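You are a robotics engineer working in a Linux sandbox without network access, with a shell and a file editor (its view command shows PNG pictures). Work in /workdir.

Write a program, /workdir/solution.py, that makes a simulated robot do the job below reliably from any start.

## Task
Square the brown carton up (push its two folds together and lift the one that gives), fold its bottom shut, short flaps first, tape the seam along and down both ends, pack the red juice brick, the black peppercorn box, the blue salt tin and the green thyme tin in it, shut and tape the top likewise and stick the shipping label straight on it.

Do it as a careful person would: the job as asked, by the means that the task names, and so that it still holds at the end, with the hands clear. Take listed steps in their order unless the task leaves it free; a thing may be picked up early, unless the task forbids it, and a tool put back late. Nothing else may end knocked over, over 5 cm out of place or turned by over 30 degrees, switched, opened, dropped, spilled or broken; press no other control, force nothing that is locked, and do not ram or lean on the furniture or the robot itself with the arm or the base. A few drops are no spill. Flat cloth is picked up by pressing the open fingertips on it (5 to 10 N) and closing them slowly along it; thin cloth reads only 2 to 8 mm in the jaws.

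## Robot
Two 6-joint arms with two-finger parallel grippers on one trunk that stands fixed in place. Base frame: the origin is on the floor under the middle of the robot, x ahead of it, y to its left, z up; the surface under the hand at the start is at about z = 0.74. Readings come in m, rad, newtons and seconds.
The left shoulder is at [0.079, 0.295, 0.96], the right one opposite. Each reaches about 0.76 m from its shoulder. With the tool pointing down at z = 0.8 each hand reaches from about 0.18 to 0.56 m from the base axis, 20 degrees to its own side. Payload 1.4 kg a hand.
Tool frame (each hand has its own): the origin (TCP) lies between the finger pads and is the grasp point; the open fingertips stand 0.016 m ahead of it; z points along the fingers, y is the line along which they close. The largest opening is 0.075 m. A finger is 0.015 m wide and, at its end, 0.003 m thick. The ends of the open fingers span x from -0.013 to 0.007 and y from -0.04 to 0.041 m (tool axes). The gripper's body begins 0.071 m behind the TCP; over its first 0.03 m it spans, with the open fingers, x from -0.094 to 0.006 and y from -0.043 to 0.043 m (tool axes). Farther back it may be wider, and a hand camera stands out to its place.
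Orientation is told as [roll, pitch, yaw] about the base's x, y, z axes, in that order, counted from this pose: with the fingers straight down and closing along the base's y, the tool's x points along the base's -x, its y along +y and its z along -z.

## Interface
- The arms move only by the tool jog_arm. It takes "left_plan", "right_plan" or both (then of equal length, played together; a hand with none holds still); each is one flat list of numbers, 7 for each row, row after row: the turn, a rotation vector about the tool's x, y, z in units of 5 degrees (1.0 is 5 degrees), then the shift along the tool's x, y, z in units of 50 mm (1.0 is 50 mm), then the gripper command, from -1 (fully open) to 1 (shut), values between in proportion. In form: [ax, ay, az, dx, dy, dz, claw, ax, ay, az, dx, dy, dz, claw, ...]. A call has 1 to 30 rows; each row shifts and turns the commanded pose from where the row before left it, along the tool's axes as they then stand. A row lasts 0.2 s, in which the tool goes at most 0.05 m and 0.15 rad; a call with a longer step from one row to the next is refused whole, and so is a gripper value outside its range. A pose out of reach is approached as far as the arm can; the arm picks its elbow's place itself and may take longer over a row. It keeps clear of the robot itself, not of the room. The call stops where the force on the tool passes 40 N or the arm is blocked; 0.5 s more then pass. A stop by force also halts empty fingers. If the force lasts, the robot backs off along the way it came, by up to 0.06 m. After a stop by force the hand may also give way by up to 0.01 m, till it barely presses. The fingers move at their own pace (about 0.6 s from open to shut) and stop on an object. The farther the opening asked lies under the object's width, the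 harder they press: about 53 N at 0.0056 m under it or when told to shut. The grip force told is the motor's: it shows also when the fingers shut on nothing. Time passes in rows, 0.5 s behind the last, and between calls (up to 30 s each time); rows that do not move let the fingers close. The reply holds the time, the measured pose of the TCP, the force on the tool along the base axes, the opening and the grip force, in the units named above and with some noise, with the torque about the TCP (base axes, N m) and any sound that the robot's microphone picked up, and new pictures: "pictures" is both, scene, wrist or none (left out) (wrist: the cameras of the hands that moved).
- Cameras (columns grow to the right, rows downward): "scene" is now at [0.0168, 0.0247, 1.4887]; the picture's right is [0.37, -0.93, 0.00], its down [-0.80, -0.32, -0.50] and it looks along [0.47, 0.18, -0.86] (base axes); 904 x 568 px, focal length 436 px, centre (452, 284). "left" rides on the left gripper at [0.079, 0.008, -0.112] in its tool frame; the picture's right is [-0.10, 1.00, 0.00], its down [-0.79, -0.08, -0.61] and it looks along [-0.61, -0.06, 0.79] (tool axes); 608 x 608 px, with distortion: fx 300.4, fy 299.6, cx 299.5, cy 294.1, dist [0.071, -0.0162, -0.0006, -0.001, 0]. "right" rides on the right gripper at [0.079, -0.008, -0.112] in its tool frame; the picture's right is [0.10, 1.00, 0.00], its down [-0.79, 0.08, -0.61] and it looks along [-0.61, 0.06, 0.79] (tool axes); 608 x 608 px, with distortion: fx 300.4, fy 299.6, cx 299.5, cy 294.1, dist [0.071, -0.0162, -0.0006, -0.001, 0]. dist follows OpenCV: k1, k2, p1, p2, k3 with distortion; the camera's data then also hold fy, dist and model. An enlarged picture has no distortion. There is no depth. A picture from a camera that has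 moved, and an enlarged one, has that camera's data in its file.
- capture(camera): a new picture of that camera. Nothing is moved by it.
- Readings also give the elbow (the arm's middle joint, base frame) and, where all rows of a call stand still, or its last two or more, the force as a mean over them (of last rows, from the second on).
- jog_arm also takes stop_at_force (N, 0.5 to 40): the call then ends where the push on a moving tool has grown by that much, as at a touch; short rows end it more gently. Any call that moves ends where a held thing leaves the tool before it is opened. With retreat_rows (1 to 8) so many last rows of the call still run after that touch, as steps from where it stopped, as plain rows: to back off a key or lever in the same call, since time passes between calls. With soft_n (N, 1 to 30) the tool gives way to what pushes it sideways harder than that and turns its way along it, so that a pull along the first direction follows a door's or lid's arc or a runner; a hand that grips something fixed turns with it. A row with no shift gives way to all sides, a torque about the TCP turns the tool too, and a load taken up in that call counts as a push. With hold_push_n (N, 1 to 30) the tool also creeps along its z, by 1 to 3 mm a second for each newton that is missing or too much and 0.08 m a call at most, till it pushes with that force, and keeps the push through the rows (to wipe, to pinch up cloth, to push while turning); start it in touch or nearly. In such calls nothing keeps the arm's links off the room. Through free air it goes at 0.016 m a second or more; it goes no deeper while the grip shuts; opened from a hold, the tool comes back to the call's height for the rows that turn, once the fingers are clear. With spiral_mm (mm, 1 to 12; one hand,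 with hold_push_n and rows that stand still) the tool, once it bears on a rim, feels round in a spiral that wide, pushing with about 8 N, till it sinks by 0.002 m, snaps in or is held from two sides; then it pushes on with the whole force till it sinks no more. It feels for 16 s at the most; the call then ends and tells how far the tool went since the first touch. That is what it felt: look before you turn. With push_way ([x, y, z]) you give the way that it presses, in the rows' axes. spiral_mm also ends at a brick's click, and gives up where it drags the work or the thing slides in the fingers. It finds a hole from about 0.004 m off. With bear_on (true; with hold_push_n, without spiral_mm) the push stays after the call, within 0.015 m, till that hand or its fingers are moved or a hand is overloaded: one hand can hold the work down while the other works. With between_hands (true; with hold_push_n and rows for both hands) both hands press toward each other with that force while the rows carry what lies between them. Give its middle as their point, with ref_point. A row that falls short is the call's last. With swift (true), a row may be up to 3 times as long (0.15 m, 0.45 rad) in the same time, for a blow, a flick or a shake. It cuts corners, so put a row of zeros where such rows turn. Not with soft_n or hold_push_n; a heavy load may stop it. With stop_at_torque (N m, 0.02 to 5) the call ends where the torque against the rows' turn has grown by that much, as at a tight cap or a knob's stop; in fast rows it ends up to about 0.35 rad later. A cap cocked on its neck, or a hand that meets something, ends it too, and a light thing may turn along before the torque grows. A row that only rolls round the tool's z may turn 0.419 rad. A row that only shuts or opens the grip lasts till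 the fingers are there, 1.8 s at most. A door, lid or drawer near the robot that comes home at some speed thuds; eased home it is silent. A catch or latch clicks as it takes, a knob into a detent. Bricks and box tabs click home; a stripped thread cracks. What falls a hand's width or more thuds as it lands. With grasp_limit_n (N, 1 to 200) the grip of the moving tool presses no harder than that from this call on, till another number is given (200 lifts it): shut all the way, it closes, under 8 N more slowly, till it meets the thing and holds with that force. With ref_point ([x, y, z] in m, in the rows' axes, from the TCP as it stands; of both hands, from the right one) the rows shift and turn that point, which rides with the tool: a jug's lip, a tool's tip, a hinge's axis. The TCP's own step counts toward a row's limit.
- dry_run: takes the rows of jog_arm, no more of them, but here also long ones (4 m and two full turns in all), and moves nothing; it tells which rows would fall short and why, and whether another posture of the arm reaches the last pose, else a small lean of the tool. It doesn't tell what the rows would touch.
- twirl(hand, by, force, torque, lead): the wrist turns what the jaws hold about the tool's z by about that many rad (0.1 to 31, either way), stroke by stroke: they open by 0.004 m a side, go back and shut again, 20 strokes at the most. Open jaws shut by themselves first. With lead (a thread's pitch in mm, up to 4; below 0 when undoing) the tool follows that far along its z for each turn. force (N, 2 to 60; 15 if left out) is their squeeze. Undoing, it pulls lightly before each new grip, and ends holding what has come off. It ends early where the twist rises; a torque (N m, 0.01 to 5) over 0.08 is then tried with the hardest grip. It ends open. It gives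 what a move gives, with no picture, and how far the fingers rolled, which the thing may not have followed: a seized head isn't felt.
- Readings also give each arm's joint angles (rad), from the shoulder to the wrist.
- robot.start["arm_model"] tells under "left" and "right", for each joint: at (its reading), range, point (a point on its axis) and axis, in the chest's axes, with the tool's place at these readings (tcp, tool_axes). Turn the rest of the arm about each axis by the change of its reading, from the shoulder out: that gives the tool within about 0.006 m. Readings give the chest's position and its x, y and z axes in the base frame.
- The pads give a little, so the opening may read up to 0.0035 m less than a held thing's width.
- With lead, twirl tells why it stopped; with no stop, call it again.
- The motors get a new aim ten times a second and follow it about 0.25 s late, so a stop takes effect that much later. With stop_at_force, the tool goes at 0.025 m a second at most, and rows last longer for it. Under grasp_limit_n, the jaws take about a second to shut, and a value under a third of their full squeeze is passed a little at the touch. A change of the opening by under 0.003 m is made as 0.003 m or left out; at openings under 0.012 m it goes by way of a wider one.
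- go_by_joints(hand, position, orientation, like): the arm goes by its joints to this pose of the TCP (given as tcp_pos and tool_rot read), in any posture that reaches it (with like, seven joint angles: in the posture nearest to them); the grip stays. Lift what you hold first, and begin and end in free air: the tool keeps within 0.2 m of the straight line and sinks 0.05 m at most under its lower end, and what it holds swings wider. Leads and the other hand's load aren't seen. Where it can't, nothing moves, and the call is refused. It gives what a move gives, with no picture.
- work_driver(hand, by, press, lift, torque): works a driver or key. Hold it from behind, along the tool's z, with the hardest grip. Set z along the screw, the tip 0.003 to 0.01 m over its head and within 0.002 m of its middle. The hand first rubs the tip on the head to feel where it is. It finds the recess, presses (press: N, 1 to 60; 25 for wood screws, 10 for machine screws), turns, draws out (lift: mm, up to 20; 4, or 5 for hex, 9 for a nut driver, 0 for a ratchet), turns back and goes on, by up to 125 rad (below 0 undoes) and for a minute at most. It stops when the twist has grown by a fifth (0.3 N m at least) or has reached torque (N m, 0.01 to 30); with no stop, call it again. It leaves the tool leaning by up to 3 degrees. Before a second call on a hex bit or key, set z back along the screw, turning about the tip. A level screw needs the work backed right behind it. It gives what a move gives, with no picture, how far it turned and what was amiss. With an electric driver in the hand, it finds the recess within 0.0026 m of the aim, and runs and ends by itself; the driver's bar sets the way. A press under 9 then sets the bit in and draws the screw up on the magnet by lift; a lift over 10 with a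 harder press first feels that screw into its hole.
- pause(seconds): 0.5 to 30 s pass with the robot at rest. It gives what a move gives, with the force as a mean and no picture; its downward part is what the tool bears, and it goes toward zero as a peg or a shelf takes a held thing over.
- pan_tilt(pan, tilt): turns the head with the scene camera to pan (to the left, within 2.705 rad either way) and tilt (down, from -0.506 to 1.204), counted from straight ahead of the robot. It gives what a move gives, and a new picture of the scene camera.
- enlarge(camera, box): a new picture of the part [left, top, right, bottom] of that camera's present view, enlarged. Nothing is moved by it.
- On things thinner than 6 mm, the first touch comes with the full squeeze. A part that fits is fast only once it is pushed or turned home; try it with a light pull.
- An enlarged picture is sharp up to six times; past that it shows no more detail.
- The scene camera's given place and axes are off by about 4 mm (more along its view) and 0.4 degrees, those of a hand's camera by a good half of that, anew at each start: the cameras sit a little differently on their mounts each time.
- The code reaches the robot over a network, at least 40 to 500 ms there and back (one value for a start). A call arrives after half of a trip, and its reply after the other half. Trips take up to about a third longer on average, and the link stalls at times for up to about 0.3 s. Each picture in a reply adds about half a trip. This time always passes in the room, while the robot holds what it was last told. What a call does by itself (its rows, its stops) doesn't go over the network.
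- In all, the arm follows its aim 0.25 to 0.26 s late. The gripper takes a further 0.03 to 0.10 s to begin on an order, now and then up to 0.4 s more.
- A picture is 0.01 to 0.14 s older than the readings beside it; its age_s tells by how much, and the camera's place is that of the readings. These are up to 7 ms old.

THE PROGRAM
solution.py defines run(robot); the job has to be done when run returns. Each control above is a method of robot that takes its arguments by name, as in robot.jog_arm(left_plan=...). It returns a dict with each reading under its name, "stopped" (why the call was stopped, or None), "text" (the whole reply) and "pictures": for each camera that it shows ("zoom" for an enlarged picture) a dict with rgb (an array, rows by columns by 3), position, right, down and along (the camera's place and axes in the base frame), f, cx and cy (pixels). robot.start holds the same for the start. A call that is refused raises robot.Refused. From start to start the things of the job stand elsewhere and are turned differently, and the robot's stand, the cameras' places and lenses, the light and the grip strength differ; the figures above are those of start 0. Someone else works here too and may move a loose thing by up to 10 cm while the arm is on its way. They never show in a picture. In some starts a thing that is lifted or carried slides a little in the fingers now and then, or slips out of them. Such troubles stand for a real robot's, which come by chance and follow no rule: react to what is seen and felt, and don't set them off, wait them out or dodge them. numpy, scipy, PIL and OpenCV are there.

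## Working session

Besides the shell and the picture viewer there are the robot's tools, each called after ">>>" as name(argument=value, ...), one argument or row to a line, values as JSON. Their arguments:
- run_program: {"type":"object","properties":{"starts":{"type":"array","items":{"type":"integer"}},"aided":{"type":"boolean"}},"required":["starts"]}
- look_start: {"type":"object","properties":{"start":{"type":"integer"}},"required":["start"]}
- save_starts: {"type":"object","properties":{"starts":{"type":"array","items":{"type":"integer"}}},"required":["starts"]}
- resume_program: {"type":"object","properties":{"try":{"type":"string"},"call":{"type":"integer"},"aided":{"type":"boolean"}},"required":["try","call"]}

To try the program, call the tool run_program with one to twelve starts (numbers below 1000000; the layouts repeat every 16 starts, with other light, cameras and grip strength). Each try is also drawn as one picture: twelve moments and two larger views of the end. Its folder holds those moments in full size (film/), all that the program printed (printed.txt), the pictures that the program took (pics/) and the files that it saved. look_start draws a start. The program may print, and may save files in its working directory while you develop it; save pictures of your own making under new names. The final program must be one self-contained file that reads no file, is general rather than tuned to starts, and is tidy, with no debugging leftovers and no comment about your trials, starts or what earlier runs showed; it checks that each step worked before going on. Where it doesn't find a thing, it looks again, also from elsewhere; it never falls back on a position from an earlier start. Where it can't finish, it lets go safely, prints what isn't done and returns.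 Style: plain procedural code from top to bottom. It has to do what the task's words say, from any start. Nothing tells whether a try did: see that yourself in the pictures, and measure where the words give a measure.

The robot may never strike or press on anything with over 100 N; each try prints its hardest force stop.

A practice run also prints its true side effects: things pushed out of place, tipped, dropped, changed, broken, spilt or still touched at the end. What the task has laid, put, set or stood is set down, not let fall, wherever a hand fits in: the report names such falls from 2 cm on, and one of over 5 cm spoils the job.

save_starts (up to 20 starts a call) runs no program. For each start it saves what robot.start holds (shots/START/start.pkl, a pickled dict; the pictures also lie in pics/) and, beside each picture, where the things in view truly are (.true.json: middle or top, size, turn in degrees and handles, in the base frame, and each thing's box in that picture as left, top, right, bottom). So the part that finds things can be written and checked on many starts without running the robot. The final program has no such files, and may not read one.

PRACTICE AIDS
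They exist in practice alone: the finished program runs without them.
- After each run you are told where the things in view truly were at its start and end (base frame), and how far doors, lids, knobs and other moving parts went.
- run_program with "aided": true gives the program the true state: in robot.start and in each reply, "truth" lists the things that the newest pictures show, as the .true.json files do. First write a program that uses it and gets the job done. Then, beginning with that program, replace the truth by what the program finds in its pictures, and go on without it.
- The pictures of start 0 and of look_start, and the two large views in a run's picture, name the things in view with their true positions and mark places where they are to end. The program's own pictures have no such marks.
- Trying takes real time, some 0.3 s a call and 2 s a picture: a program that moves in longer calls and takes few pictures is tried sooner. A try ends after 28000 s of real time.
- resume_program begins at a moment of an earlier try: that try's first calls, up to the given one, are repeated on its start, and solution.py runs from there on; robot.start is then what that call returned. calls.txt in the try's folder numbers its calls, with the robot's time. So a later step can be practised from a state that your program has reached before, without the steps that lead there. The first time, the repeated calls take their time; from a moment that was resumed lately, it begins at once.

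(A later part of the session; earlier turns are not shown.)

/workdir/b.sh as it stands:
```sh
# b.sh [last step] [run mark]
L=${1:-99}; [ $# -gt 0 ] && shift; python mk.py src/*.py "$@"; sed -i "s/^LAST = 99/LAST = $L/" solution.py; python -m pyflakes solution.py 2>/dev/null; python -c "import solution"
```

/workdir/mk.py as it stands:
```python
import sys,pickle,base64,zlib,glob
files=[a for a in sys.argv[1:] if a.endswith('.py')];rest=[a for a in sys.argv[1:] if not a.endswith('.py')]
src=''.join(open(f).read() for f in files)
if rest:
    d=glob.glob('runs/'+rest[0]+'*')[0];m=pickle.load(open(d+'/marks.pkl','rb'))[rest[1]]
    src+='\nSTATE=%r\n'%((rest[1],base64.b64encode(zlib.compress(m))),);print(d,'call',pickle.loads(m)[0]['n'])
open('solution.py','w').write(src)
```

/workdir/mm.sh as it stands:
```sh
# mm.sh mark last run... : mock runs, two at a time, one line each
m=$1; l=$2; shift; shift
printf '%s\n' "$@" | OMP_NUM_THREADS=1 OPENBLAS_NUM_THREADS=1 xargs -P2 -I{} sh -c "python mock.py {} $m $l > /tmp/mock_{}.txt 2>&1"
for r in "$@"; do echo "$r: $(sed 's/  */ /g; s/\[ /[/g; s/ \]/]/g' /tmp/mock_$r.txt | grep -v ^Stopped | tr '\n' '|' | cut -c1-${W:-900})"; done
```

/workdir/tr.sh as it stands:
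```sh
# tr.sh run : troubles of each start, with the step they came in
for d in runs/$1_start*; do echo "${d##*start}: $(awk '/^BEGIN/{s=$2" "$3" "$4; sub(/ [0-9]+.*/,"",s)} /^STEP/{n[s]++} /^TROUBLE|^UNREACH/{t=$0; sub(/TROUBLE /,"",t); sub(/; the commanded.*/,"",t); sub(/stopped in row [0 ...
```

```bash
cd /workdir; W=1500 sh mm.sh s1 1 115_start89 115_start82; sh b.sh
```

```text
115_start89:  feeder [0.028 -0.35 0.] opening [0.42 -0.005] 32| item blue salt tin right [0.407 0.167] [0.274 -0.761] (32, 0.5, 0) 1| item green thyme tin right [0.43 -0.234] [0.132 -0.69] (0, 0.5, 0) 1| item black peppercorn box right [0.284 0.013] [0.203 -0.655] (0, 0.5, 0) 0.59| item red juice brick right [0.529 0.055] [0.221 -0.531] (28, -1, -14) 0.51| shove label right [0.026 -0.025 0.] 1.0| low shove [-0.6]| shove label right [-0.114 -0.11 0.] -0.6| low shove [-0.2]| shove label left [-0.114 -0.11 0.] -0.2| low shove [0.1]| shove label right [-0.03 -0.029 0.] 0.1| opening [0.42 -0.005] 32 0.97 []| gun spot [0.017 -0.492] 3 1 ready 1.0|DONE [46s]|
115_start82:  feeder [0.027 0.027 0.] opening [0.46 -0.13] 0| item red juice brick right [0.42 -0.03] [0.33 -0.533] (0, 0.5, 0) 0.91| item blue salt tin right [0.503 -0.12] [0.278 -0.763] (0, 0.5, 0) 1| item green thyme tin right [0.652 -0.038] [0.012 -0.535] (40, 0.5, 0) 0.5| low carry_item [0.4]| item black peppercorn box right [0.574 -0.088] [0.083 -0.605] (-24, 0.5, 14) 0.42| low shove [-0.1]| shove label right [0.028 -0.022 0.] -0.1| low shove [0.2]| shove label right [0.015 0.032 0.] 0.2| opening [0.46 -0.13] 0 1 []| gun spot [0.165 -0.521] -23 0.73 ready 0.7|DONE [27s]|
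```

>>> run_program(
  starts=[82,88,89],
  aided=true,
)

```text
start 82: the program ran to its end; ended at 1992 s after 1114 calls; force stops 0; side effects: none; picture: runs/116_start82/film.png
truly, at the start (base frame, m): brown carton middle [0.368, -0.245, 0.742], turned -166.0 degrees; red juice brick middle [0.421, -0.031, 0.758], turned -65.0 degrees; brown carton inside top [0.357, -0.199, 0.818], turned -166.0 degrees; black peppercorn box middle [0.576, -0.089, 0.755], turned -54.0 degrees; blue salt tin middle [0.504, -0.121, 0.76], turned 34.0 degrees; green thyme tin middle [0.653, -0.038, 0.759], turned 104.0 degrees; shipping label middle [0.627, -0.218, 0.815], turned -128.0 degrees; brown carton back wall middle [0.222, -0.28, 0.751], turned to 178.0 degrees (shut 90.0, open 0.0); brown carton back top flap middle [0.243, -0.369, 0.751], turned to 0.0 degrees (shut 90.0, open 0.0); brown carton front bottom flap middle [0.346, -0.156, 0.742], turned to 0.0 degrees (shut 90.0, open 0.0); brown carton back bottom flap middle [0.2, -0.191, 0.751], turned to 0.0 degrees (shut 90.0, open 0.0); brown carton left bottom flap middle [0.376, -0.153, 0.748], turned to 0.0 degrees (shut 90.0, open 0.0); brown carton right bottom flap middle [0.172, -0.202, 0.744], turned to -0.0 degrees (shut 90.0, open 0.0); brown carton left wall middle [0.397, -0.238, 0.748], turned to 2.0 degrees (shut 90.0, open 0.0); brown carton front top flap middle [0.389, -0.334, 0.742], turned to 0.0 degrees (shut 90.0, open 0.0); brown carton left top flap middle [0.417, -0.323, 0.748], turned to 0.0 degrees (shut 90.0, open 0.0)
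truly, at the end (base frame, m): brown carton middle [0.55, 0.048, 0.795], turned -23.0 degrees; blue salt tin middle [0.558, -0.007, 0.767], turned -55.0 degrees; shipping label middle [0.678, -0.214, 0.815], turned -128.0 degrees; leaflet middle [0.542, -0.587, 0.873], turned -139.0 degrees; red tape gun middle [0.163, -0.559, 0.769], turned -43.0 degrees
truly, parts that move: brown carton back wall turns from 90 (shut) to 0 (open) degrees: 178 at the start, 45 to 178 on the way, 92.6 at the end; brown carton back top flap turns from 90 (shut) to 0 (open) degrees: 0 at the start, -1.7 to 90.3 on the way, 90.3 at the end; brown carton front bottom flap turns from 90 (shut) to 0 (open) degrees: 0 at the start, -2.8 to 90.3 on the way, 90 at the end; brown carton back bottom flap turns from 90 (shut) to 0 (open) degrees: 0 at the start, -85.4 to 90.3 on the way, 90 at the end; brown carton left bottom flap turns from 90 (shut) to 0 (open) degrees: 0 at the start, -1 to 92.6 on the way, 89.7 at the end; brown carton right bottom flap turns from 90 (shut) to 0 (open) degrees: -0 at the start, -0.1 to 90.8 on the way, 89.7 at the end; brown carton left wall turns from 90 (shut) to 0 (open) degrees: 2 at the start, 2 to 135 on the way, 87.4 at the end; brown carton front top flap turns from 90 (shut) to 0 (open) degrees: 0 at the start, -88.7 to 90.3 on the way, 90.3 at the end
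Stopped, as the label's feeder does not slide. Not done: putting the feeder back, sticking the label on.

start 88: the program ran to its end; ended at 1645 s after 911 calls; force stops 1, the hardest at 40 N; side effects: none; picture: runs/116_start88/film.png
truly, at the start (base frame, m): brown carton middle [0.251, -0.18, 0.742], turned -135.0 degrees; red juice brick middle [0.415, -0.086, 0.758], turned 83.0 degrees; brown carton inside top [0.218, -0.147, 0.818], turned -135.0 degrees; black peppercorn box middle [0.42, 0.15, 0.755], turned -49.0 degrees; blue salt tin middle [0.529, -0.017, 0.76], turned 35.0 degrees; green thyme tin middle [0.366, -0.004, 0.759], turned -91.0 degrees; shipping label middle [0.495, -0.142, 0.815], turned -135.0 degrees; brown carton front top flap middle [0.316, -0.245, 0.742], turned to 0.0 degrees (shut 90.0, open 0.0); brown carton left top flap middle [0.334, -0.221, 0.748], turned to 0.0 degrees (shut 90.0, open 0.0); brown carton back top flap middle [0.21, -0.351, 0.751], turned to 0.0 degrees (shut 90.0, open 0.0); brown carton left wall middle [0.272, -0.159, 0.748], turned to 2.0 degrees (shut 90.0, open 0.0); brown carton back wall middle [0.145, -0.286, 0.751], turned to 178.0 degrees (shut 90.0, open 0.0); brown carton left bottom flap middle [0.21, -0.097, 0.748], turned to 0.0 degrees (shut 90.0, open 0.0); brown carton front bottom flap middle [0.186, -0.116, 0.742], turned to 0.0 degrees (shut 90.0, open 0.0); brown carton back bottom flap middle [0.08, -0.222, 0.751], turned to 0.0 degrees (shut 90.0, open 0.0); label feeder middle [0.513, -0.16, 0.777], turned -135.0 degrees
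truly, at the end (base frame, m): brown carton middle [0.37, -0.094, 0.869], turned -25.0 degrees; red juice brick middle [0.166, -0.692, 0.758], turned -109.0 degrees; brown carton inside top [0.403, -0.024, 0.916], turned -25.0 degrees; black peppercorn box middle [0.079, -0.673, 0.755], turned 127.0 degrees; blue salt tin middle [0.275, -0.764, 0.76], turned -32.0 degrees; green thyme tin middle [0.203, -0.551, 0.759], turned -151.0 degrees; shipping label middle [0.284, -0.439, 0.815], turned -127.0 degrees; brown carton front bottom flap middle [0.382, -0.07, 0.95], turned to 43.2 degrees (shut 90.0, open 0.0); label feeder middle [0.304, -0.454, 0.777], turned -127.0 degrees; leaflet middle [0.455, -0.533, 0.873], turned -135.0 degrees; brown carton right bottom flap middle [0.465, -0.053, 0.921], turned to 86.5 degrees (shut 90.0, open 0.0); brown carton left bottom flap middle [0.341, 0.005, 0.921], turned to 86.5 degrees (shut 90.0, open 0.0)
truly, parts that move: brown carton front top flap turns from 90 (shut) to 0 (open) degrees: 0 at the start, -1.2 to 2.8 on the way, 1.1 at the end; brown carton left top flap turns from 90 (shut) to 0 (open) degrees: 0 at the start, 0 to 0.4 on the way, 0.1 at the end; brown carton back top flap turns from 90 (shut) to 0 (open) degrees: 0 at the start, -2.7 to 2.6 on the way, 0.2 at the end; brown carton left wall turns from 90 (shut) to 0 (open) degrees: 2 at the start, 2 to 135 on the way, 89.9 at the end; brown carton back wall turns from 90 (shut) to 0 (open) degrees: 178 at the start, 45 to 178 on the way, 90.1 at the end; brown carton left bottom flap turns from 90 (shut) to 0 (open) degrees: 0 at the start, -8 to 99.7 on the way, 86.5 at the end; brown carton front bottom flap turns from 90 (shut) to 0 (open) degrees: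 0 at the start, -1.5 to 80.2 on the way, 43.2 at the end; brown carton back bottom flap turns from 90 (shut) to 0 (open) degrees: 0 at the start, -88.4 to 90.3 on the way, 45.4 at the end
Stopped, as the hand does not get down on the gun. Not done: taping the bottom, turning the carton over, packing, folding the top, taping the top, putting the gun back, putting the feeder back, sticking the label on.

start 89: the program ran to its end; ended at 397 s after 218 calls; force stops 0; side effects: none; picture: runs/116_start89/film.png
truly, at the start (base frame, m): brown carton middle [0.251, -0.18, 0.742], turned -135.0 degrees; red juice brick middle [0.53, 0.056, 0.758], turned -106.0 degrees; brown carton inside top [0.218, -0.147, 0.818], turned -135.0 degrees; black peppercorn box middle [0.285, 0.013, 0.755], turned 167.0 degrees; blue salt tin middle [0.408, 0.167, 0.76], turned 38.0 degrees; green thyme tin middle [0.431, -0.234, 0.759], turned 127.0 degrees; shipping label middle [0.495, -0.142, 0.815], turned -135.0 degrees; brown carton left bottom flap middle [0.21, -0.097, 0.748], turned to 0.0 degrees (shut 90.0, open 0.0); brown carton front top flap middle [0.316, -0.245, 0.742], turned to 0.0 degrees (shut 90.0, open 0.0); brown carton left top flap middle [0.334, -0.221, 0.748], turned to 0.0 degrees (shut 90.0, open 0.0); brown carton back top flap middle [0.21, -0.351, 0.751], turned to 0.0 degrees (shut 90.0, open 0.0); brown carton front bottom flap middle [0.186, -0.116, 0.742], turned to 0.0 degrees (shut 90.0, open 0.0); brown carton left wall middle [0.272, -0.159, 0.748], turned to 2.0 degrees (shut 90.0, open 0.0); brown carton back wall middle [0.145, -0.286, 0.751], turned to 178.0 degrees (shut 90.0, open 0.0); leaflet middle [0.455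, -0.533, 0.873], turned -135.0 degrees; label feeder middle [0.513, -0.16, 0.777], turned -135.0 degrees
truly, at the end (base frame, m): brown carton middle [0.251, -0.18, 0.742], turned -135.0 degrees; red juice brick middle [0.53, 0.056, 0.758], turned -106.0 degrees; brown carton inside top [0.218, -0.147, 0.818], turned -135.0 degrees; black peppercorn box middle [0.285, 0.013, 0.755], turned 167.0 degrees; blue salt tin middle [0.408, 0.167, 0.76], turned 38.0 degrees; green thyme tin middle [0.431, -0.234, 0.759], turned 127.0 degrees; shipping label middle [0.495, -0.142, 0.815], turned -135.0 degrees; leaflet middle [0.455, -0.533, 0.873], turned -135.0 degrees; brown carton back top flap middle [0.21, -0.351, 0.751], turned to 0.0 degrees (shut 90.0, open 0.0); brown carton front top flap middle [0.316, -0.245, 0.742], turned to 0.0 degrees (shut 90.0, open 0.0); brown carton left top flap middle [0.334, -0.221, 0.748], turned to 0.0 degrees (shut 90.0, open 0.0); brown carton back wall middle [0.145, -0.286, 0.751], turned to 178.0 degrees (shut 90.0, open 0.0)
truly, parts that move: brown carton left bottom flap turns from 90 (shut) to 0 (open) degrees: 0 at the start, 0 to 0 on the way, 0 at the end; brown carton front top flap turns from 90 (shut) to 0 (open) degrees: 0 at the start, 0 to 0 on the way, 0 at the end; brown carton left top flap turns from 90 (shut) to 0 (open) degrees: 0 at the start, 0 to 0 on the way, 0 at the end; brown carton back top flap turns from 90 (shut) to 0 (open) degrees: 0 at the start, 0 to 0 on the way, 0 at the end; brown carton front bottom flap turns from 90 (shut) to 0 (open) degrees: 0 at the start, 0 to 0 on the way, 0 at the end; brown carton left wall turns from 90 (shut) to 0 (open) degrees: 2 at the start, 2 to 2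 on the way, 2 at the end; brown carton back wall turns from 90 (shut) to 0 (open) degrees: 178 at the start, 178 to 178 on the way, 178 at the end; brown carton back bottom flap turns from 90 (shut) to 0 (open) degrees: 0 at the start, 0 to 0 on the way, 0 at the end
Stopped, as the gun is not to be seen. Not done: making room, squaring the carton up, standing it bottom up, folding the bottom, taping the bottom, turning the carton over, packing, folding the top, taping the top, putting the gun back, putting the feeder back, sticking the label on.
```

```bash
cd /workdir; sh tr.sh 116 900; grep -v chose runs/116_start89/log.txt | sed -n '/STEP draw_gun/,$p' | grep -v "^   T\|^       l" | cut -c1-130 | head -60
```

```text
82: [making room] 162:the green thyme tin is not in the hand| [squaring the carton] 442:the flap is not in the hand| [taping the bottom] 871:the hands cannot reach that| [putting the feeder] 1944:the hands cannot reach that| 1950:the hands cannot reach that| 1957:the hands cannot reach that| 1964:the hands cannot reach that| 1971:the hands cannot reach that| 1977:the hands cannot reach that| 1984:the hands cannot reach that| 1991:the hands cannot reach that| 1997:the hands cannot reach that| 2004:the hands cannot reach that| 2008:the label's feeder does not slide| 
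88: [making room] 686:(left hand): the arm was blocked (hand on something | 737:(right hand): the arm was blocked (hand on something| 784:(right hand): the arm was blocked (hand on something| [taping the bottom] 1381:the hand does not get down on the gun| 1402:the hand does not get down on the gun| 1611:the hand does not get down on the gun| 1631:the hand does not get down on the gun| 1688:the hand does not get down on the gun| 1717:the hand does not get down on the gun| 1736:the hand does not get down on the gun| 1747:the hand does not get down on the gun| 1774:the hand does not get down on the gun| 1794:the hand does not get down on the gun| 1813:the hand does not get down on the gun| 1824:the hand does not get down on the gun| 1852:out of reach| 1883:(right hand): the force on the tool passed its limit| 1923:the hand does not get down on the gun| 1933:the hand does not get down on the gun
89: [making room] 571:the gun is not to be seen| 
STEP draw_gun 104 156
#105 t=166.1 r p=[ 0.0513 -0.5014  0.8369] F=[ 0.1  0.3 -4.1] o=0.0550
#106 t=167.3 r p=[ 0.0504 -0.4956  0.8061] F=[ 0.2  0.3 -5.2] o=0.0550
#107 t=168.2 r p=[ 0.0506 -0.4957  0.8038] F=[ 0.2  0.1 -3.7] o=0.0550
#108 t=169.3 r p=[ 0.0514 -0.4984  0.7921] F=[ 0.   0.1 -6.8] o=0.0548
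#109 t=171.3 r p=[ 0.0513 -0.5062  0.7923] F=[ 0.2 -3.1 -6.6] o=0.0550
#110 t=172.4 r p=[ 0.0527 -0.5224  0.792 ] F=[ 0.4 -3.2 -6.7] o=0.0550
#111 t=173.5 r p=[ 0.0516 -0.5183  0.7929] F=[ 0.  -0.2  0.3] o=0.0550
#112 t=174.8 r p=[ 0.0528 -0.5168  0.8295] F=[ 0.1 -0.5  3.4] o=0.0550
#113 t=177.6 r p=[ 0.314  -0.375   1.1411] F=[-1.1  0.8  1.2] o=0.0550
  at gun 0.00 [ 0.018 -0.515  0.769] -22 err [ -1 -18   0] 16.2
#115 t=180.8 r p=[ 0.0438 -0.5229  0.9484] F=[-1.1 -0.1 -2.2] o=0.0750
#117 t=183.8 r p=[ 0.3126 -0.3828  1.1379] F=[-2.1  1.3  2.6] o=0.0750
  at gun 0.51 [ 0.019 -0.505  0.769] -24 err [ 0 -8  0] 13.6
  hunt gun 0
  hunt gun 0
  hunt gun 0
  hunt gun 0
  hunt gun 0
  hunt gun 0
#129 t=208.8 r p=[ 0.1062 -0.5141  0.9726] F=[-4.3 -1.7 -3.9] o=0.0750
#131 t=211.8 r p=[ 0.3082 -0.3831  1.1381] F=[-0.6  0.9  1.8] o=0.0750
#132 t=217.1 r p=[ 0.0678 -0.5163  0.9297] F=[-1.2 -0.2 -1.8] o=0.0750
#134 t=219.8 r p=[ 0.3117 -0.3826  1.1401] F=[-1.1  0.8  1.7] o=0.0750
  hunt gun 0.86
  at gun  [ 0.021 -0.497  0.769] -36 err [2 0 0] 2.3
  at gun 0.00 [ 0.021 -0.497  0.769] -36 err [2 0 0] 2.3
#136 t=224.2 r p=[ 0.0134 -0.5323  0.9346] F=[ 1.  -0.1 -2.3] o=0.0750
#138 t=228.4 r p=[ 0.3139 -0.377   1.1424] F=[-0.5  0.4  0.9] o=0.0750
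  at gun 0.67 [ 0.022 -0.498  0.769] -36 err [ 3 -1  0] 1.9
STEP draw_gun 138 228
#139 t=231.7 r p=[ 0.0577 -0.5118  0.8333] F=[-0.1  0.4  0.3] o=0.0550
#140 t=232.9 r p=[ 0.0524 -0.5127  0.8071] F=[-0.1  0.2 -2.5] o=0.0550
#141 t=233.8 r p=[ 0.0534 -0.5125  0.8047] F=[-0.1  0.1 -2.2] o=0.0550
#142 t=234.8 r p=[ 0.0535 -0.5128  0.7922] F=[-0.   0.1 -7. ] o=0.0550
#143 t=237.1 r p=[ 0.0534 -0.5178  0.7921] F=[-0.7 -1.9 -6.6] o=0.0548
#144 t=237.9 r p=[ 0.054  -0.5152  0.7934] F=[-0.5 -0.3 -0. ] o=0.0550
#145 t=239.2 r p=[ 0.0538 -0.5179  0.8298] F=[-0.2 -0.4  2.9] o=0.0550
#146 t=242.1 r p=[ 0.3162 -0.3779  1.1391] F=[-2.2  1.   2.5] o=0.0550
  at gun 0.00 [ 0.018 -0.515  0.769] -22 err [ -1 -18   0] 15.2
#148 t=246.7 r p=[-0.0014 -0.5631  0.9578] F=[ 0.7  0.4 -1.8] o=0.0750
#150 t=250.9 r p=[ 0.3114 -0.3775  1.1382] F=[-1.   0.2  2. ] o=0.0750
  at gun 0.49 [ 0.02  -0.504  0.769] -25 err [ 1 -7  0] 12.5
  hunt gun 0
  hunt gun 0
  hunt gun 0
  hunt gun 0
  hunt gun 0
  hunt gun 0
#163 t=276.4 r p=[ 0.1009 -0.4668  0.9531] F=[-1.5 -0.6 -0.6] o=0.0750
#165 t=279.5 r p=[ 0.3096 -0.3816  1.1415] F=[0.3 0.6 0.8] o=0.0750
#166 t=284.7 r p=[-0.0035 -0.4579  0.9835] F=[ 0.2 -0.2 -1.6] o=0.0750
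#168 t=287.3 r p=[ 0.309  -0.3782  1.1416] F=[ 0.2 -0.1  0.4] o=0.0750
  hunt gun 0.87
  at gun  [ 0.023 -0.498  0.769] -36 err [ 4 -1  0] 0.7
  at gun 0.00 [ 0.023 -0.498  0.769] -36 err [ 4 -1  0] 0.7
#170 t=291.2 r p=[ 0.0524 -0.5523  0.9246] F=[ 0.   0.7 -1.6] o=0.0750
#172 t=294.7 r p=[ 0.31   -0.3811  1.1386] F=[-1.   0.1  1.8] o=0.0750
  at gun 0.68 [ 0.022 -0.496  0.769] -36 err [3 1 0] 0.9
STEP draw_gun 172 295
```

```bash
cd /workdir; grep -v chose runs/116_start82/log.txt | sed -n '/BEGIN putting the feeder/,$p' | grep -v "^   T\|^       l" | cut -c1-130 | head -70; grep -n "at label\|shove label\|feeder" runs/116_start82/log.txt | head -12 | cut -c1-140
```

```text
BEGIN putting the feeder back 1063 1933
  search 0.95 price 0.09
  spot [ 0.53  -0.022  0.795]
STEP draw_carton 1063 1933
#1064 t=1937.6 r p=[ 0.4446 -0.0268  0.8925] F=[ 0.4  0.2 -0.5] o=0.0547
#1065 t=1939.0 r p=[ 0.4415 -0.019   0.8686] F=[ 0.9  0.2 -2.1] o=0.0547
#1066 t=1940.0 r p=[ 0.4392 -0.0211  0.8627] F=[ 1.   0.  -1.8] o=0.0547
#1067 t=1941.6 r p=[ 0.4335 -0.0279  0.8444] F=[ 0.9  0.4 -6.9] o=0.0547
#1068 t=1945.2 r p=[ 0.5203 -0.0281  0.8423] F=[ 3.2  0.8 -7. ] o=0.0545
#1069 t=1946.4 r p=[ 0.5342 -0.0279  0.8427] F=[ 3.4  0.5 -6. ] o=0.0549
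#1070 t=1947.6 r p=[ 0.5332 -0.025   0.8472] F=[0.7 0.5 0.7] o=0.0547
#1071 t=1949.0 r p=[ 0.5359 -0.0245  0.8934] F=[ 0.6  0.4 -0.5] o=0.0547
#1072 t=1952.2 r p=[ 0.3247 -0.3776  1.1367] F=[-1.6  0.3  1.3] o=0.0547
  shares [0.7  0.16]
  == measured 0.70 front wall err [-1.  1. -0.] K [ 0.522 -0.023  0.795] long axis 156.9 skew 87.5 [[90, 90, 90, 90], [90, 90, 90,
  at label 1.00 [ 0.676 -0.213  0.815] -38 err [-2  1  0] -0.2
  search -253.87 price 0.32
TROUBLE the hands cannot reach that
#1076 t=1955.6 l p=[0.2699 0.3581 1.1795] F=[-0.2 -0.1  0.2] o=0.0619
#1077 t=1957.1 r p=[ 0.328  -0.3791  1.1314] F=[-1.7  0.5  2.7] o=0.0669
  at label 1.00 [ 0.676 -0.213  0.815] -38 err [-2  1  0] -0.2
  search -253.87 price 0.32
TROUBLE the hands cannot reach that
#1079 t=1958.8 l p=[0.2705 0.3558 1.1793] F=[ 0. -0. -0.] o=0.0739
#1080 t=1959.8 r p=[ 0.3326 -0.3802  1.1273] F=[-1.5  0.5  2.5] o=0.0749
#1081 t=1960.8 r p=[ 0.3251 -0.3789  1.1348] F=[-2.1  0.6  2.2] o=0.0749
  at label 1.00 [ 0.676 -0.213  0.815] -38 err [-2  1  0] -0.2
  search -253.87 price 0.32
TROUBLE the hands cannot reach that
#1083 t=1962.5 l p=[0.2714 0.3538 1.1792] F=[-0.1  0.   0.1] o=0.0739
#1084 t=1963.6 r p=[ 0.3287 -0.3797  1.1301] F=[-1.5  0.5  2.6] o=0.0749
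#1085 t=1964.6 l p=[0.2696 0.3592 1.1791] F=[-1.4 -0.8  0.8] o=0.0739
  at label 1.00 [ 0.676 -0.213  0.815] -38 err [-2  1  0] -0.2
  search -253.87 price 0.32
TROUBLE the hands cannot reach that
#1087 t=1966.3 l p=[0.2704 0.3577 1.1788] F=[-0.1 -0.3  0.1] o=0.0739
#1088 t=1967.3 r p=[ 0.3328 -0.3812  1.1256] F=[-1.6  0.5  2.6] o=0.0749
#1089 t=1968.3 r p=[ 0.3234 -0.379   1.1342] F=[-1.9  0.6  2.1] o=0.0749
  at label 1.00 [ 0.676 -0.213  0.815] -38 err [-2  1  0] -0.2
  search -253.87 price 0.32
TROUBLE the hands cannot reach that
#1091 t=1970.1 l p=[0.2707 0.3565 1.1789] F=[ 0.1 -0.1 -0. ] o=0.0739
#1092 t=1971.0 r p=[ 0.3267 -0.3799  1.1308] F=[-1.3  0.3  2. ] o=0.0749
  at label 1.00 [ 0.676 -0.213  0.815] -38 err [-2  1  0] -0.2
  search -253.87 price 0.32
TROUBLE the hands cannot reach that
#1094 t=1972.8 l p=[0.2712 0.3547 1.1786] F=[-0. -0.  0.] o=0.0739
#1095 t=1973.8 r p=[ 0.3303 -0.3811  1.1288] F=[-1.2  0.2  1.5] o=0.0749
#1096 t=1974.8 l p=[0.2694 0.3601 1.1786] F=[-1.5 -0.7  0.9] o=0.0739
  at label 1.00 [ 0.676 -0.213  0.815] -38 err [-2  1  0] -0.2
  search -253.87 price 0.32
TROUBLE the hands cannot reach that
#1098 t=1976.7 l p=[0.2699 0.3595 1.1784] F=[-0.2 -0.1  0.1] o=0.0739
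#1099 t=1977.7 r p=[ 0.334  -0.3824  1.1242] F=[-1.5  0.5  2.6] o=0.0749
#1100 t=1978.7 r p=[ 0.3242 -0.3797  1.1353] F=[-2.1  0.5  1.8] o=0.0749
  at label 1.00 [ 0.676 -0.213  0.815] -38 err [-2  1  0] -0.2
  search -253.87 price 0.32
TROUBLE the hands cannot reach that
#1102 t=1980.5 l p=[0.2706 0.3585 1.1783] F=[-0.1 -0.1  0.1] o=0.0739
#1103 t=1981.5 r p=[ 0.3282 -0.3806  1.1312] F=[-1.4  0.5  2.4] o=0.0749
  at label 1.00 [ 0.676 -0.213  0.815] -38 err [-2  1  0] -0.2
  search -253.87 price 0.32
TROUBLE the hands cannot reach that
#1105 t=1983.2 l p=[0.2711 0.3576 1.1777] F=[-0.1 -0.2  0.1] o=0.0739
#1106 t=1984.2 r p=[ 0.3322 -0.3821  1.1265] F=[-1.6  0.5  2.7] o=0.0749
#1107 t=1985.2 r p=[ 0.3247 -0.3799  1.1344] F=[-2.1  0.7  2.3] o=0.0749
  at label 1.00 [ 0.676 -0.213  0.815] -38 err [-2  1  0] -0.2
  search -253.87 price 0.32
TROUBLE the hands cannot reach that
#1109 t=1987.0 l p=[0.2712 0.3573 1.1776] F=[-0.1  0.1  0. ] o=0.0739
12:  at label  [ 0.626 -0.216  0.815] -38 err [-1  2  0] -0.1
72:  feeder [0.027 0.027 0.   ] opening [ 0.46 -0.13] 0
254:  shove label right [ 0.028 -0.022  0.   ] 0.3
270:  at label 1.00 [ 0.654 -0.243  0.815] -35 err [-2  1  0] -0.3
273:  shove label right [0.015 0.038 0.   ] -0.1
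289:  at label 1.00 [ 0.676 -0.213  0.815] -38 err [-2  1  0] -0.2
1916:BEGIN putting the feeder back 1063 1933
1941:  at label 1.00 [ 0.676 -0.213  0.815] -38 err [-2  1  0] -0.2
1947:  at label 1.00 [ 0.676 -0.213  0.815] -38 err [-2  1  0] -0.2
1954:  at label 1.00 [ 0.676 -0.213  0.815] -38 err [-2  1  0] -0.2
1961:  at label 1.00 [ 0.676 -0.213  0.815] -38 err [-2  1  0] -0.2
1968:  at label 1.00 [ 0.676 -0.213  0.815] -38 err [-2  1  0] -0.2
```

```bash
cd /workdir; sed -n '98,177p' src/c_find.py; grep -v chose runs/116_start88/log.txt | sed -n '/BEGIN making room/,/BEGIN squaring/p' | grep "at gun\|STEP\|at label\|shove\|TROUBLE\|gun spot\|gun lifted" | cut -c1-130
```

```text
    return middle, norm(P - middle).max()
SEEN = {'table': 0.45, 'leaflet': 0.5, 'carton': 0.4, 'label': 0.7, 'gun': 0.75}
def hunt(name, pics=()):
    """Search for a thing all over the table; a small one is made sure of in a close-up."""
    T, half = (S['at']['table'], TOP[1] - 0.03) if name != 'table' and 'table' in S['at'] else (place(0.45, -0.15, 0), V(0.35, 0.4))
    for pics in looks(pics):
        for G in likely(kinds(name)[0], without_others(name, pics), T, half)[0] if name in (*ITEMS, 'gun') and 'q' not in pics[0] else [None]:
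            G, share, kind = find(name, pics, T, half) if G is None else find(name, [close_up(G[:3, 3], 0.1 if name in ITEMS else 0.18)], G, V(0.036, 0.036))
            if share > 0.3 and ('q' in pics[0] or name in (*ITEMS, 'gun') and share < SEEN.get(name, 0.6)): G, share, kind = max(find(name, look_at(G[:3, 3]) or pics, G, V(0.08, 0.08)), (G, share, kind), key=lambda found: found[1])
            P('  hunt', name, round(share, 2))  # dev
            if share > SEEN.get(name, 0.6):
                versus(name, G)  # dev
                return set_thing(name, G, kind)
    raise Failed('the %s is not to be seen' % name)
def check(name, pics, slack=0.012, part=0.85):
    """Fit a thing near its last place; gives whether it is still there."""
    colour, _, _, bodies, _, _ = S['kind'][name]; T, share = refine(without_others(name, pics), colour, bodies, S['at'][name], slack, part)
    there = share > min(SEEN.get(name, 1), 0.6, part + 0.08)
    if there: set_thing(name, T)
    versus(name, T, '%.2f' % share)  # dev
    draw(pics[0], [[(T @ B, p) for B, p in bodies]], 'fit_%03d_%s.jpg' % (S['n'], name.split()[0]))  # dev
    return there
def in_view(name, pic):
    """Whether little hides a thing's last place in this picture."""
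    return sample(without_others(name, [pic])[0]['hidden'], pixel(pic, np.vstack([at(S['at'][name] @ B, points) for B, points in S['kind'][name][3]])), 1).mean() <= 0.25
def watch():
    """Look whether the loose things in view are still in their places, and find those that are not."""
    pic = look('scene'); pic['hidden'] |= paint(pic, solids(S['things']['carton']))
    for name in [name for name in S['at'] if name in (*ITEMS, 'gun') and in_view(name, pic)]:
        colour, _, _, bodies, _, _ = S['kind'][name]; T = S['at'][name]; G, share = refine(without_others(name, [pic]), colour, bodies, T, 0.01, 0.5)
        if share < 0.5 or norm((G - T)[:3, 3]) > 0.008:
            P('  watch', name, round(share, 2), np.round((G - T)[:3, 3], 3))  # dev
            locate(name)
def locate(name):
    """Measure closely where a thing is, and search for it if it is not at its last place."""
    for _ in range(3):
        middle, size = middle_of(name)
        if check(name, [close_up(middle, size + 0.03)]): return
        pics = look_at(middle)
        if pics and check(name, pics, 0.025): return
        hunt(name)
    raise Failed('the %s cannot be made out' % name)
def calibrate_head():
    """Learn how the head's camera sits on its mount, from pictures of the flat carton with the head turned several ways."""
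    C = S['at']['carton']; middle = at(C, SHEET[0][:3, 3]); bodies = KINDS['carton'][3]; pics = []
    for turn, tilt in ((0.6, 1.0), (0, 0.75), (-0.6, 1.0), (0, 1.2)):
        turn_head(heading(middle) + turn, tilt); pics.append(close_up(middle, 0.2))
    spread = np.r_[[0.35 * D] * 3, 0.003, 0.003, 0.005, 0.02, 0.02, 0.1]
    x, share = fit_outline(pics, 'brown', lambda x: [(slid(C, x[6:]) @ B, points) for B, points in bodies], np.zeros(9), spread, (24, 12, 6, 4, 4), lambda x, pic: pic['told'] @ nudge(x[:6]))
    if share > 0.5: S['head'] = x[:6]; set_thing('carton', slid(C, x[6:]))
    P('head', round(share, 2), np.round(x[:3] / D, 2), np.round(x[3:6] * 1e3, 1))  # dev
    turn_head(S['pan'])
    return share > 0.5
ARM_SPREAD = np.r_[V(1, 1, 1, 2.5, 2.5, 2.5) * D, [0.07] * 6, [0.6 * D] * 3, [0.006] * 3, [0.25 * D] * 3, [0.002] * 3]
def calibrate(hand, count=14):
    """Learn where the arm truly stands, from pictures of the flat carton that its camera takes in many postures."""
    C = S['at']['carton']; bodies = [(C @ B, points) for B, points in KINDS['carton'][3]]; mount = S['mount'][hand]
    Q = views(hand, at(C, SHEET[0][:3, 3]), 0.27, 0.42, 300000); stops, pics = list(Q[:1]), []
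    while len(stops) < min(count, len(Q)): stops.append(Q[np.min([norm((Q - q) * V(2, 2, 2, 1, 1, 0.7)) for q in stops], 0).argmax()])
    while stops:
        travel(hand, stops.pop(np.argmin([norm(q - S['aim'][hand]) for q in stops])), 0.075, room=0.04); pics.append(look(hand))
    park(hand)
    x, share = fit_outline(pics, 'brown', lambda x: bodies, np.zeros(24), ARM_SPREAD, (40, 40, 24, 12, 6, 4), lambda x, pic: links(hand, pic['q'], x)[0] @ mount @ nudge(x[18:]))
    P('calibrated', hand, len(Q), round(share, 2), np.round(x[:6] / D, 1), np.round(x[6:12], 2), np.round(x[12:15] / D, 1), np.round(x[15:18] * 1e3))  # dev
    if share > 0.5: S['fix'][hand] = x
    return share > 0.5
def survey():
    """Find the table and all that is on it, and learn the cameras' and the arms' errors."""
    S['pan'] = 0; S['things']['unseen'] = [box(offset(0, 0, TABLE), 3, 3, 0.08)]; park()
    hunt('carton', [turn_head(pan) for pan in (0.5, -0.6, 0)]); S['pan'] = heading(S['at']['carton'][:3, 3]) / 2
    if not any(calibrate_head() or hunt('carton') for _ in range(3)): raise Failed('the head does not agree with its camera')
    pics = [turn_head(S['pan'] + turn) for turn in (0.5, -0.5, 0)]
    for name in ('table', 'leaflet', 'label'): hunt(name, pics)
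    for hand in HANDS:
        for attempt in range(3):
            locate('carton'); before = S['at']['carton']; good = calibrate(hand); locate('carton')
            if good and norm((S['at']['carton'] - before)[:3, 3]) < 0.005: break
        else: raise Failed('the %s arm does not agree with its camera' % hand)
    for name in ('gun', *ITEMS): hunt(name)
    del S['things']['unseen']; S['home'] = dict(S['at']); set_carton(lying(S['at']['carton'], 2 * D), 2 * D, np.zeros((2, 4)))
STEP draw_gun 103 165
  at gun 0.00 [ 0.019 -0.515  0.769] -22 err [  1 -15   0] 12.9
  at gun 0.65 [ 0.021 -0.504  0.769] -32 err [ 3 -4  0] 2.6
STEP draw_gun 117 196
  at gun 0.00 [ 0.019 -0.515  0.769] -22 err [  1 -14   0] 12.9
  at gun 0.66 [ 0.021 -0.505  0.769] -30 err [ 3 -4  0] 4.6
STEP carry_item 129 215
STEP carry_item 149 270
STEP carry_item 169 308
STEP carry_item 188 339
STEP carry_item 207 370
  shove label right [ 0.026 -0.025  0.   ] 1.0
   T shoved ([0.251, -0.18, 0.742], -135.0, 0) 
  at label 1.00 [ 0.521 -0.168  0.815] -44 err [ 1 -2  0] -0.3
  shove label left [-0.114 -0.11   0.   ] -0.6
TROUBLE stopped in row 11 (left hand): the arm was blocked (hand on something outside); the commanded pose is now the measured one
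  at label 0.32 [ 0.526 -0.164  0.815] -42 err [25 27  0] -3.6
  at label 0.10 [ 0.523 -0.167  0.815] -53 err [22 24  0] -15.1
  at label  [ 0.503 -0.192  0.815] -38 err [ 2 -1  0] -0.1
  at label 1.00 [ 0.502 -0.193  0.815] -38 err [ 1 -2  0] -0.2
  shove label right [-0.115 -0.108  0.   ] -0.5
TROUBLE stopped in row 2 (right hand): the arm was blocked (hand on something outside); the commanded pose is now the measured one
  at label 0.31 [ 0.506 -0.191  0.815] -41 err [28 28  0] 0.5
  at label 0.26 [ 0.495 -0.2    0.815] -42 err [17 19  0] 0.5
  at label  [ 0.48  -0.22   0.815] -41 err [ 2 -1  0] 1.0
  at label 1.00 [ 0.479 -0.221  0.815] -42 err [ 1 -2  0] 0.4
  shove label right [-0.117 -0.106  0.   ] -0.4
TROUBLE stopped in row 11 (right hand): the arm was blocked (hand on something outside); the commanded pose is now the measured on
  at label 0.22 [ 0.478 -0.223  0.815] -40 err [65 71  0] -0.3
  at label 0.24 [ 0.479 -0.222  0.815] -40 err [66 72  0] 0.0
  at label  [ 0.413 -0.294  0.815] -40 err [0 0 0] -0.2
  at label 0.87 [ 0.414 -0.296  0.815] -40 err [ 1 -2  0] -0.2
  shove label right [-0.123 -0.099  0.   ] -0.2
   T shoved ([0.251, -0.18, 0.742], -135.0, 0) 
  at label 0.11 [ 0.299 -0.401  0.815] -32 err [-34 -17   0] 11.2
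  at label 0.20 [ 0.309 -0.39   0.815] -43 err [-24  -6   0] -0.5
  at label  [ 0.333 -0.384  0.815] -43 err [0 0 0] 0.2
  at label 0.82 [ 0.333 -0.386  0.815] -43 err [ 0 -2  0] -0.2
  shove label right [-0.069 -0.03   0.   ] 0.1
   T shoved ([0.251, -0.18, 0.742], -135.0, 0) 
  at label 0.40 [ 0.26  -0.422  0.815] -37 err [-24  17   0] -0.0
  at label 0.47 [ 0.265 -0.426  0.815] -37 err [-19  13   0] -0.3
  at label  [ 0.284 -0.439  0.815] -36 err [0 0 0] 0.7
  at label 0.81 [ 0.284 -0.44   0.815] -37 err [ 0 -1  0] 0.1
  gun spot [ 0.021 -0.505] -30 0.02 ready -2.4
```

```bash
cd /workdir; grep -v chose runs/116_start88/log.txt | sed -n '/BEGIN taping the bottom/,$p' | grep -v "^   T\|^       l" | cut -c1-150 | head -44; grep -n "chose" runs/116_start88/log.txt | awk -F: '$1>1360 && $1<1385' | cut -c1-200;  sed -n '67,108p' src/h_pack.py
```

```text
BEGIN taping the bottom 607 1150
STEP placed_step 607 1150
  at gun 0.00 [ 0.021 -0.505  0.769] -30 err [ 3 -4  0] 4.6
#609 t=1154.9 r p=[-0.0171 -0.5295  0.9179] F=[ 0.7 -0.2 -4.2] o=0.0743
#611 t=1158.7 r p=[ 0.3158 -0.3774  1.1382] F=[-2.1  0.9  2.6] o=0.0743
  at gun 0.68 [ 0.024 -0.503  0.769] -34 err [ 6 -2  0] 1.3
  search -0.44 price 0.05
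  gun spot [ 0.018 -0.493] 4 -0.44 ready 1.0
STEP carry_gun 611 1159
  search -0.44 price 0.08
#612 t=1176.6 r p=[-0.0411 -0.4842  0.8337] F=[-2.   0.6 -3.5] o=0.0554
  at gun 0.72 [ 0.02  -0.501  0.769] -35 err [2 0 0] 0.3
#614 t=1178.9 r p=[-0.0461 -0.4735  0.7926] F=[-2.3  0.6 -4.4] o=0.0554
#615 t=1179.9 r p=[-0.0455 -0.4727  0.7913] F=[-2.   0.2 -4.1] o=0.0554
#616 t=1181.4 r p=[-0.0474 -0.4787  0.7617] F=[ -4.9   1.  -13. ] o=0.0553
#617 t=1182.4 r p=[-0.0482 -0.477   0.7603] F=[ -5.5   1.1 -15.4] o=0.0553
#618 t=1183.3 r p=[-0.0483 -0.4767  0.76  ] F=[ -5.2   0.9 -14.9] o=0.0553
TROUBLE the hand does not get down on the gun
#619 t=1184.8 l p=[0.2301 0.3548 1.2143] F=[ 0.3 -0.6  0.1] o=0.0256
#620 t=1186.2 r p=[-0.0483 -0.475   0.761 ] F=[-0.4 -0.1 -1.2] o=0.0673
#621 t=1187.8 r p=[-0.0382 -0.4789  0.8193] F=[ 0.5 -0.6  0.9] o=0.0673
#622 t=1191.1 r p=[ 0.313  -0.3817  1.141 ] F=[-0.8  0.8  1.4] o=0.0673
  at gun 0.00 [ 0.02  -0.501  0.769] -35 err [2 0 0] 0.3
#624 t=1194.3 r p=[ 0.0826 -0.5589  0.9689] F=[-3.  -1.5 -3.9] o=0.0750
#626 t=1197.2 r p=[ 0.3122 -0.3814  1.1397] F=[-0.9  1.   1.7] o=0.0750
  at gun 0.91 [ 0.021 -0.502  0.769] -34 err [ 3 -1  0] 0.9
STEP carry_gun 626 1197
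  search -0.55 price 0.08
#627 t=1200.6 r p=[-0.0437 -0.4826  0.8391] F=[-4.1  0.9 -8.8] o=0.0550
  at gun 0.67 [ 0.021 -0.502  0.769] -35 err [ 3 -1  0] 0.3
#629 t=1202.9 r p=[-0.0444 -0.4736  0.793 ] F=[ -5.    1.2 -10.8] o=0.0550 right hand out of reach, approached as far as the arm can: row 5 (row 5: th
!! None
   ft [-0.3, 1.2, -1.1] [2.4, 4.2, 2.1]
#630 t=1203.9 r p=[-0.0446 -0.4733  0.7903] F=[ 0.4 -0.2  2.3] o=0.0550
#631 t=1205.4 r p=[-0.0476 -0.476   0.7602] F=[ -3.3   0.5 -10.1] o=0.0550
#632 t=1206.4 r p=[-0.0478 -0.4756  0.7595] F=[ -4.3   0.6 -13.8] o=0.0550
#633 t=1207.3 r p=[-0.0483 -0.4753  0.7594] F=[ -4.2   0.5 -13.6] o=0.0550
TROUBLE the hand does not get down on the gun
sync right [-0.3 -0.  -1.3] 1208.3 t: 1208.3
left_tcp_pos: [0.2173, 0.3487, 1.2338]
left_tool_rot: [-0.005, -1.141, 0.307]
left_ft_force: [-0.4, 1.2, -1.5]
left_moment: [0.0, 0.02, -0.0
#635 t=1209.8 l p=[0.2302 0.3544 1.215 ] F=[0. 0. 0.] o=0.0377
1361:  chose right [] 0.0055 {'mast': ((0.005), 4)}
1362:  chose left [0.07, 0, 20, 180, 180] 0.015 {}
1363:  chose left [0.02, -0.036, 20, 90, 0] 0.0056 {'reach': ((0.06), 0, [-0.4, 0.7, 1.0, 1.5, -0.4, -1.4]), 'arm': ((0.011), 0)}
1368:  chose right [] -0.0437 {'self': ((-0.044), 1)}
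1370:  chose right [] 0.015 {}
1384:  chose right [1, 0] -0.0011 {'self': ((-0.001), 0)}
def shove_item(name):
    """Push an item that cannot be gripped where it lies along the table, to where it can."""
    G, half = S['things'][name][0]; choices = [(2 * level(a * D), far * level(a * D), hand) for far in (0.04, 0.08, 0.12) for a in range(0, 360, 15) for hand in HANDS]
    def rate(how):
        T = shifted(G, how[1]); yield min(inside(T[:3, 3]) - 0.04, clearance([(shifted(G, t * how[1]), half) for t in (0.33, 0.67, 1)], name) + 0.004) / 0.008
        yield any_grasp(name, T)[1]
        yield shoving_way(name, *how)[1]
    shove(name, *search(rate, choices, [3 * norm(how[1]) for how in choices])[0]); park(); locate(name)
# About where the carton will stand open for packing.
PACKING = place(0.44, -0.03, 160 * D) @ offset(0, 0, HEIGHT / 2 + BOARD)
def handy(name, G):
    """How well an item in this frame can be taken while the carton stands open for packing."""
    things = S['things']; S['things'] = dict(things, carton=panels(PACKING, 90 * D, V((90, 90, 90, 90), (-45, -52, 0, 0)) * D))
    rating = min(box_gap(b, G[:3, 3])[0] for b in S['things']['carton']) / 0.08, search(lambda how: [taking_way(name, G, *how)[1]], HOLDS[:8], np.zeros(8))[1]; S['things'] = things
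    return min(rating)
def aloof(G):
    """How well an item in this frame keeps out of the room that the opening will take up."""
    return min([box_gap(b, G[:3, 3])[0] for b in S['busy']], default=1) / 0.04 - 1
def move_item(name, work):
    """Set an item down on a free spot, far from the place of the work, and handy for packing if there is such a spot; else where the other hand can take it on."""
    def carry_item():
        locate(name)
        if any_grasp(name, S['things'][name][0][0])[1] < 0: shove_item(name)
        G, half = S['things'][name][0]; grasps = {hand: any_grasp(name, G, [hand]) for hand in HANDS}; choices, prices = [], []
        def rate(how):
            T, grasp, hand = how
            yield min(grasps[hand][1] + 0.3, max(aloof(T), 0.3))
            yield min(inside(T[:3, 3]) - 0.04, clearance([(shifted(T, half[2] * Z), half), (T, half)], name) - 0.015) / 0.02
            yield taking_way(name, T, grasp, hand)[1]
            yield max(handy(name, T), 0.4)
            if aloof(T) < 0: yield max(0.05, *[taking_way(name, T, plain, OTHER[hand])[1] - 0.6 for plain in GRASPS[:3]])
        for ((grasp, hand), _), p in itertools.product(grasps.values(), spread_over(S['at']['table'] @ offset(0, 0, half[2]), TOP[1], 0.025)):
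            for turn in (0, 0.6, -0.6)[:1 + 2 * int(half[0] > half[1])] * int(0.22 < norm((p - BASE[hand])[:2]) < 0.56):
                choices.append((frame(rz(heading(p - BASE['left' if p[1] > -0.15 else 'right']) + turn), p), grasp, hand))
                prices.append(0.5 - min(norm(p[:2] - work[:2, 3]), 0.45) + 0.02 * min((GRASPS + AWKWARD).index(grasp), 8) + 0.03 * (hand == 'right'))
        (goal, grasp, hand), rating = search(rate, choices, prices); (_, down), _ = best(taking_way(name, goal, grasp, hand))[0]
        P('  item', name, hand, np.round(G[:2, 3], 3), np.round(goal[:2, 3], 3), grasp, round(rating, 2))  # dev
        if rating < 0: raise Failed('there is no free spot for the %s' % name)
        take_item(name, grasp, hand); _, G, T = S['taken'][hand]; S['taken'][hand] = name, down @ inv(T) @ G, down; put_back(hand)
    def seen():
        park(); locate(name)
        return True
```

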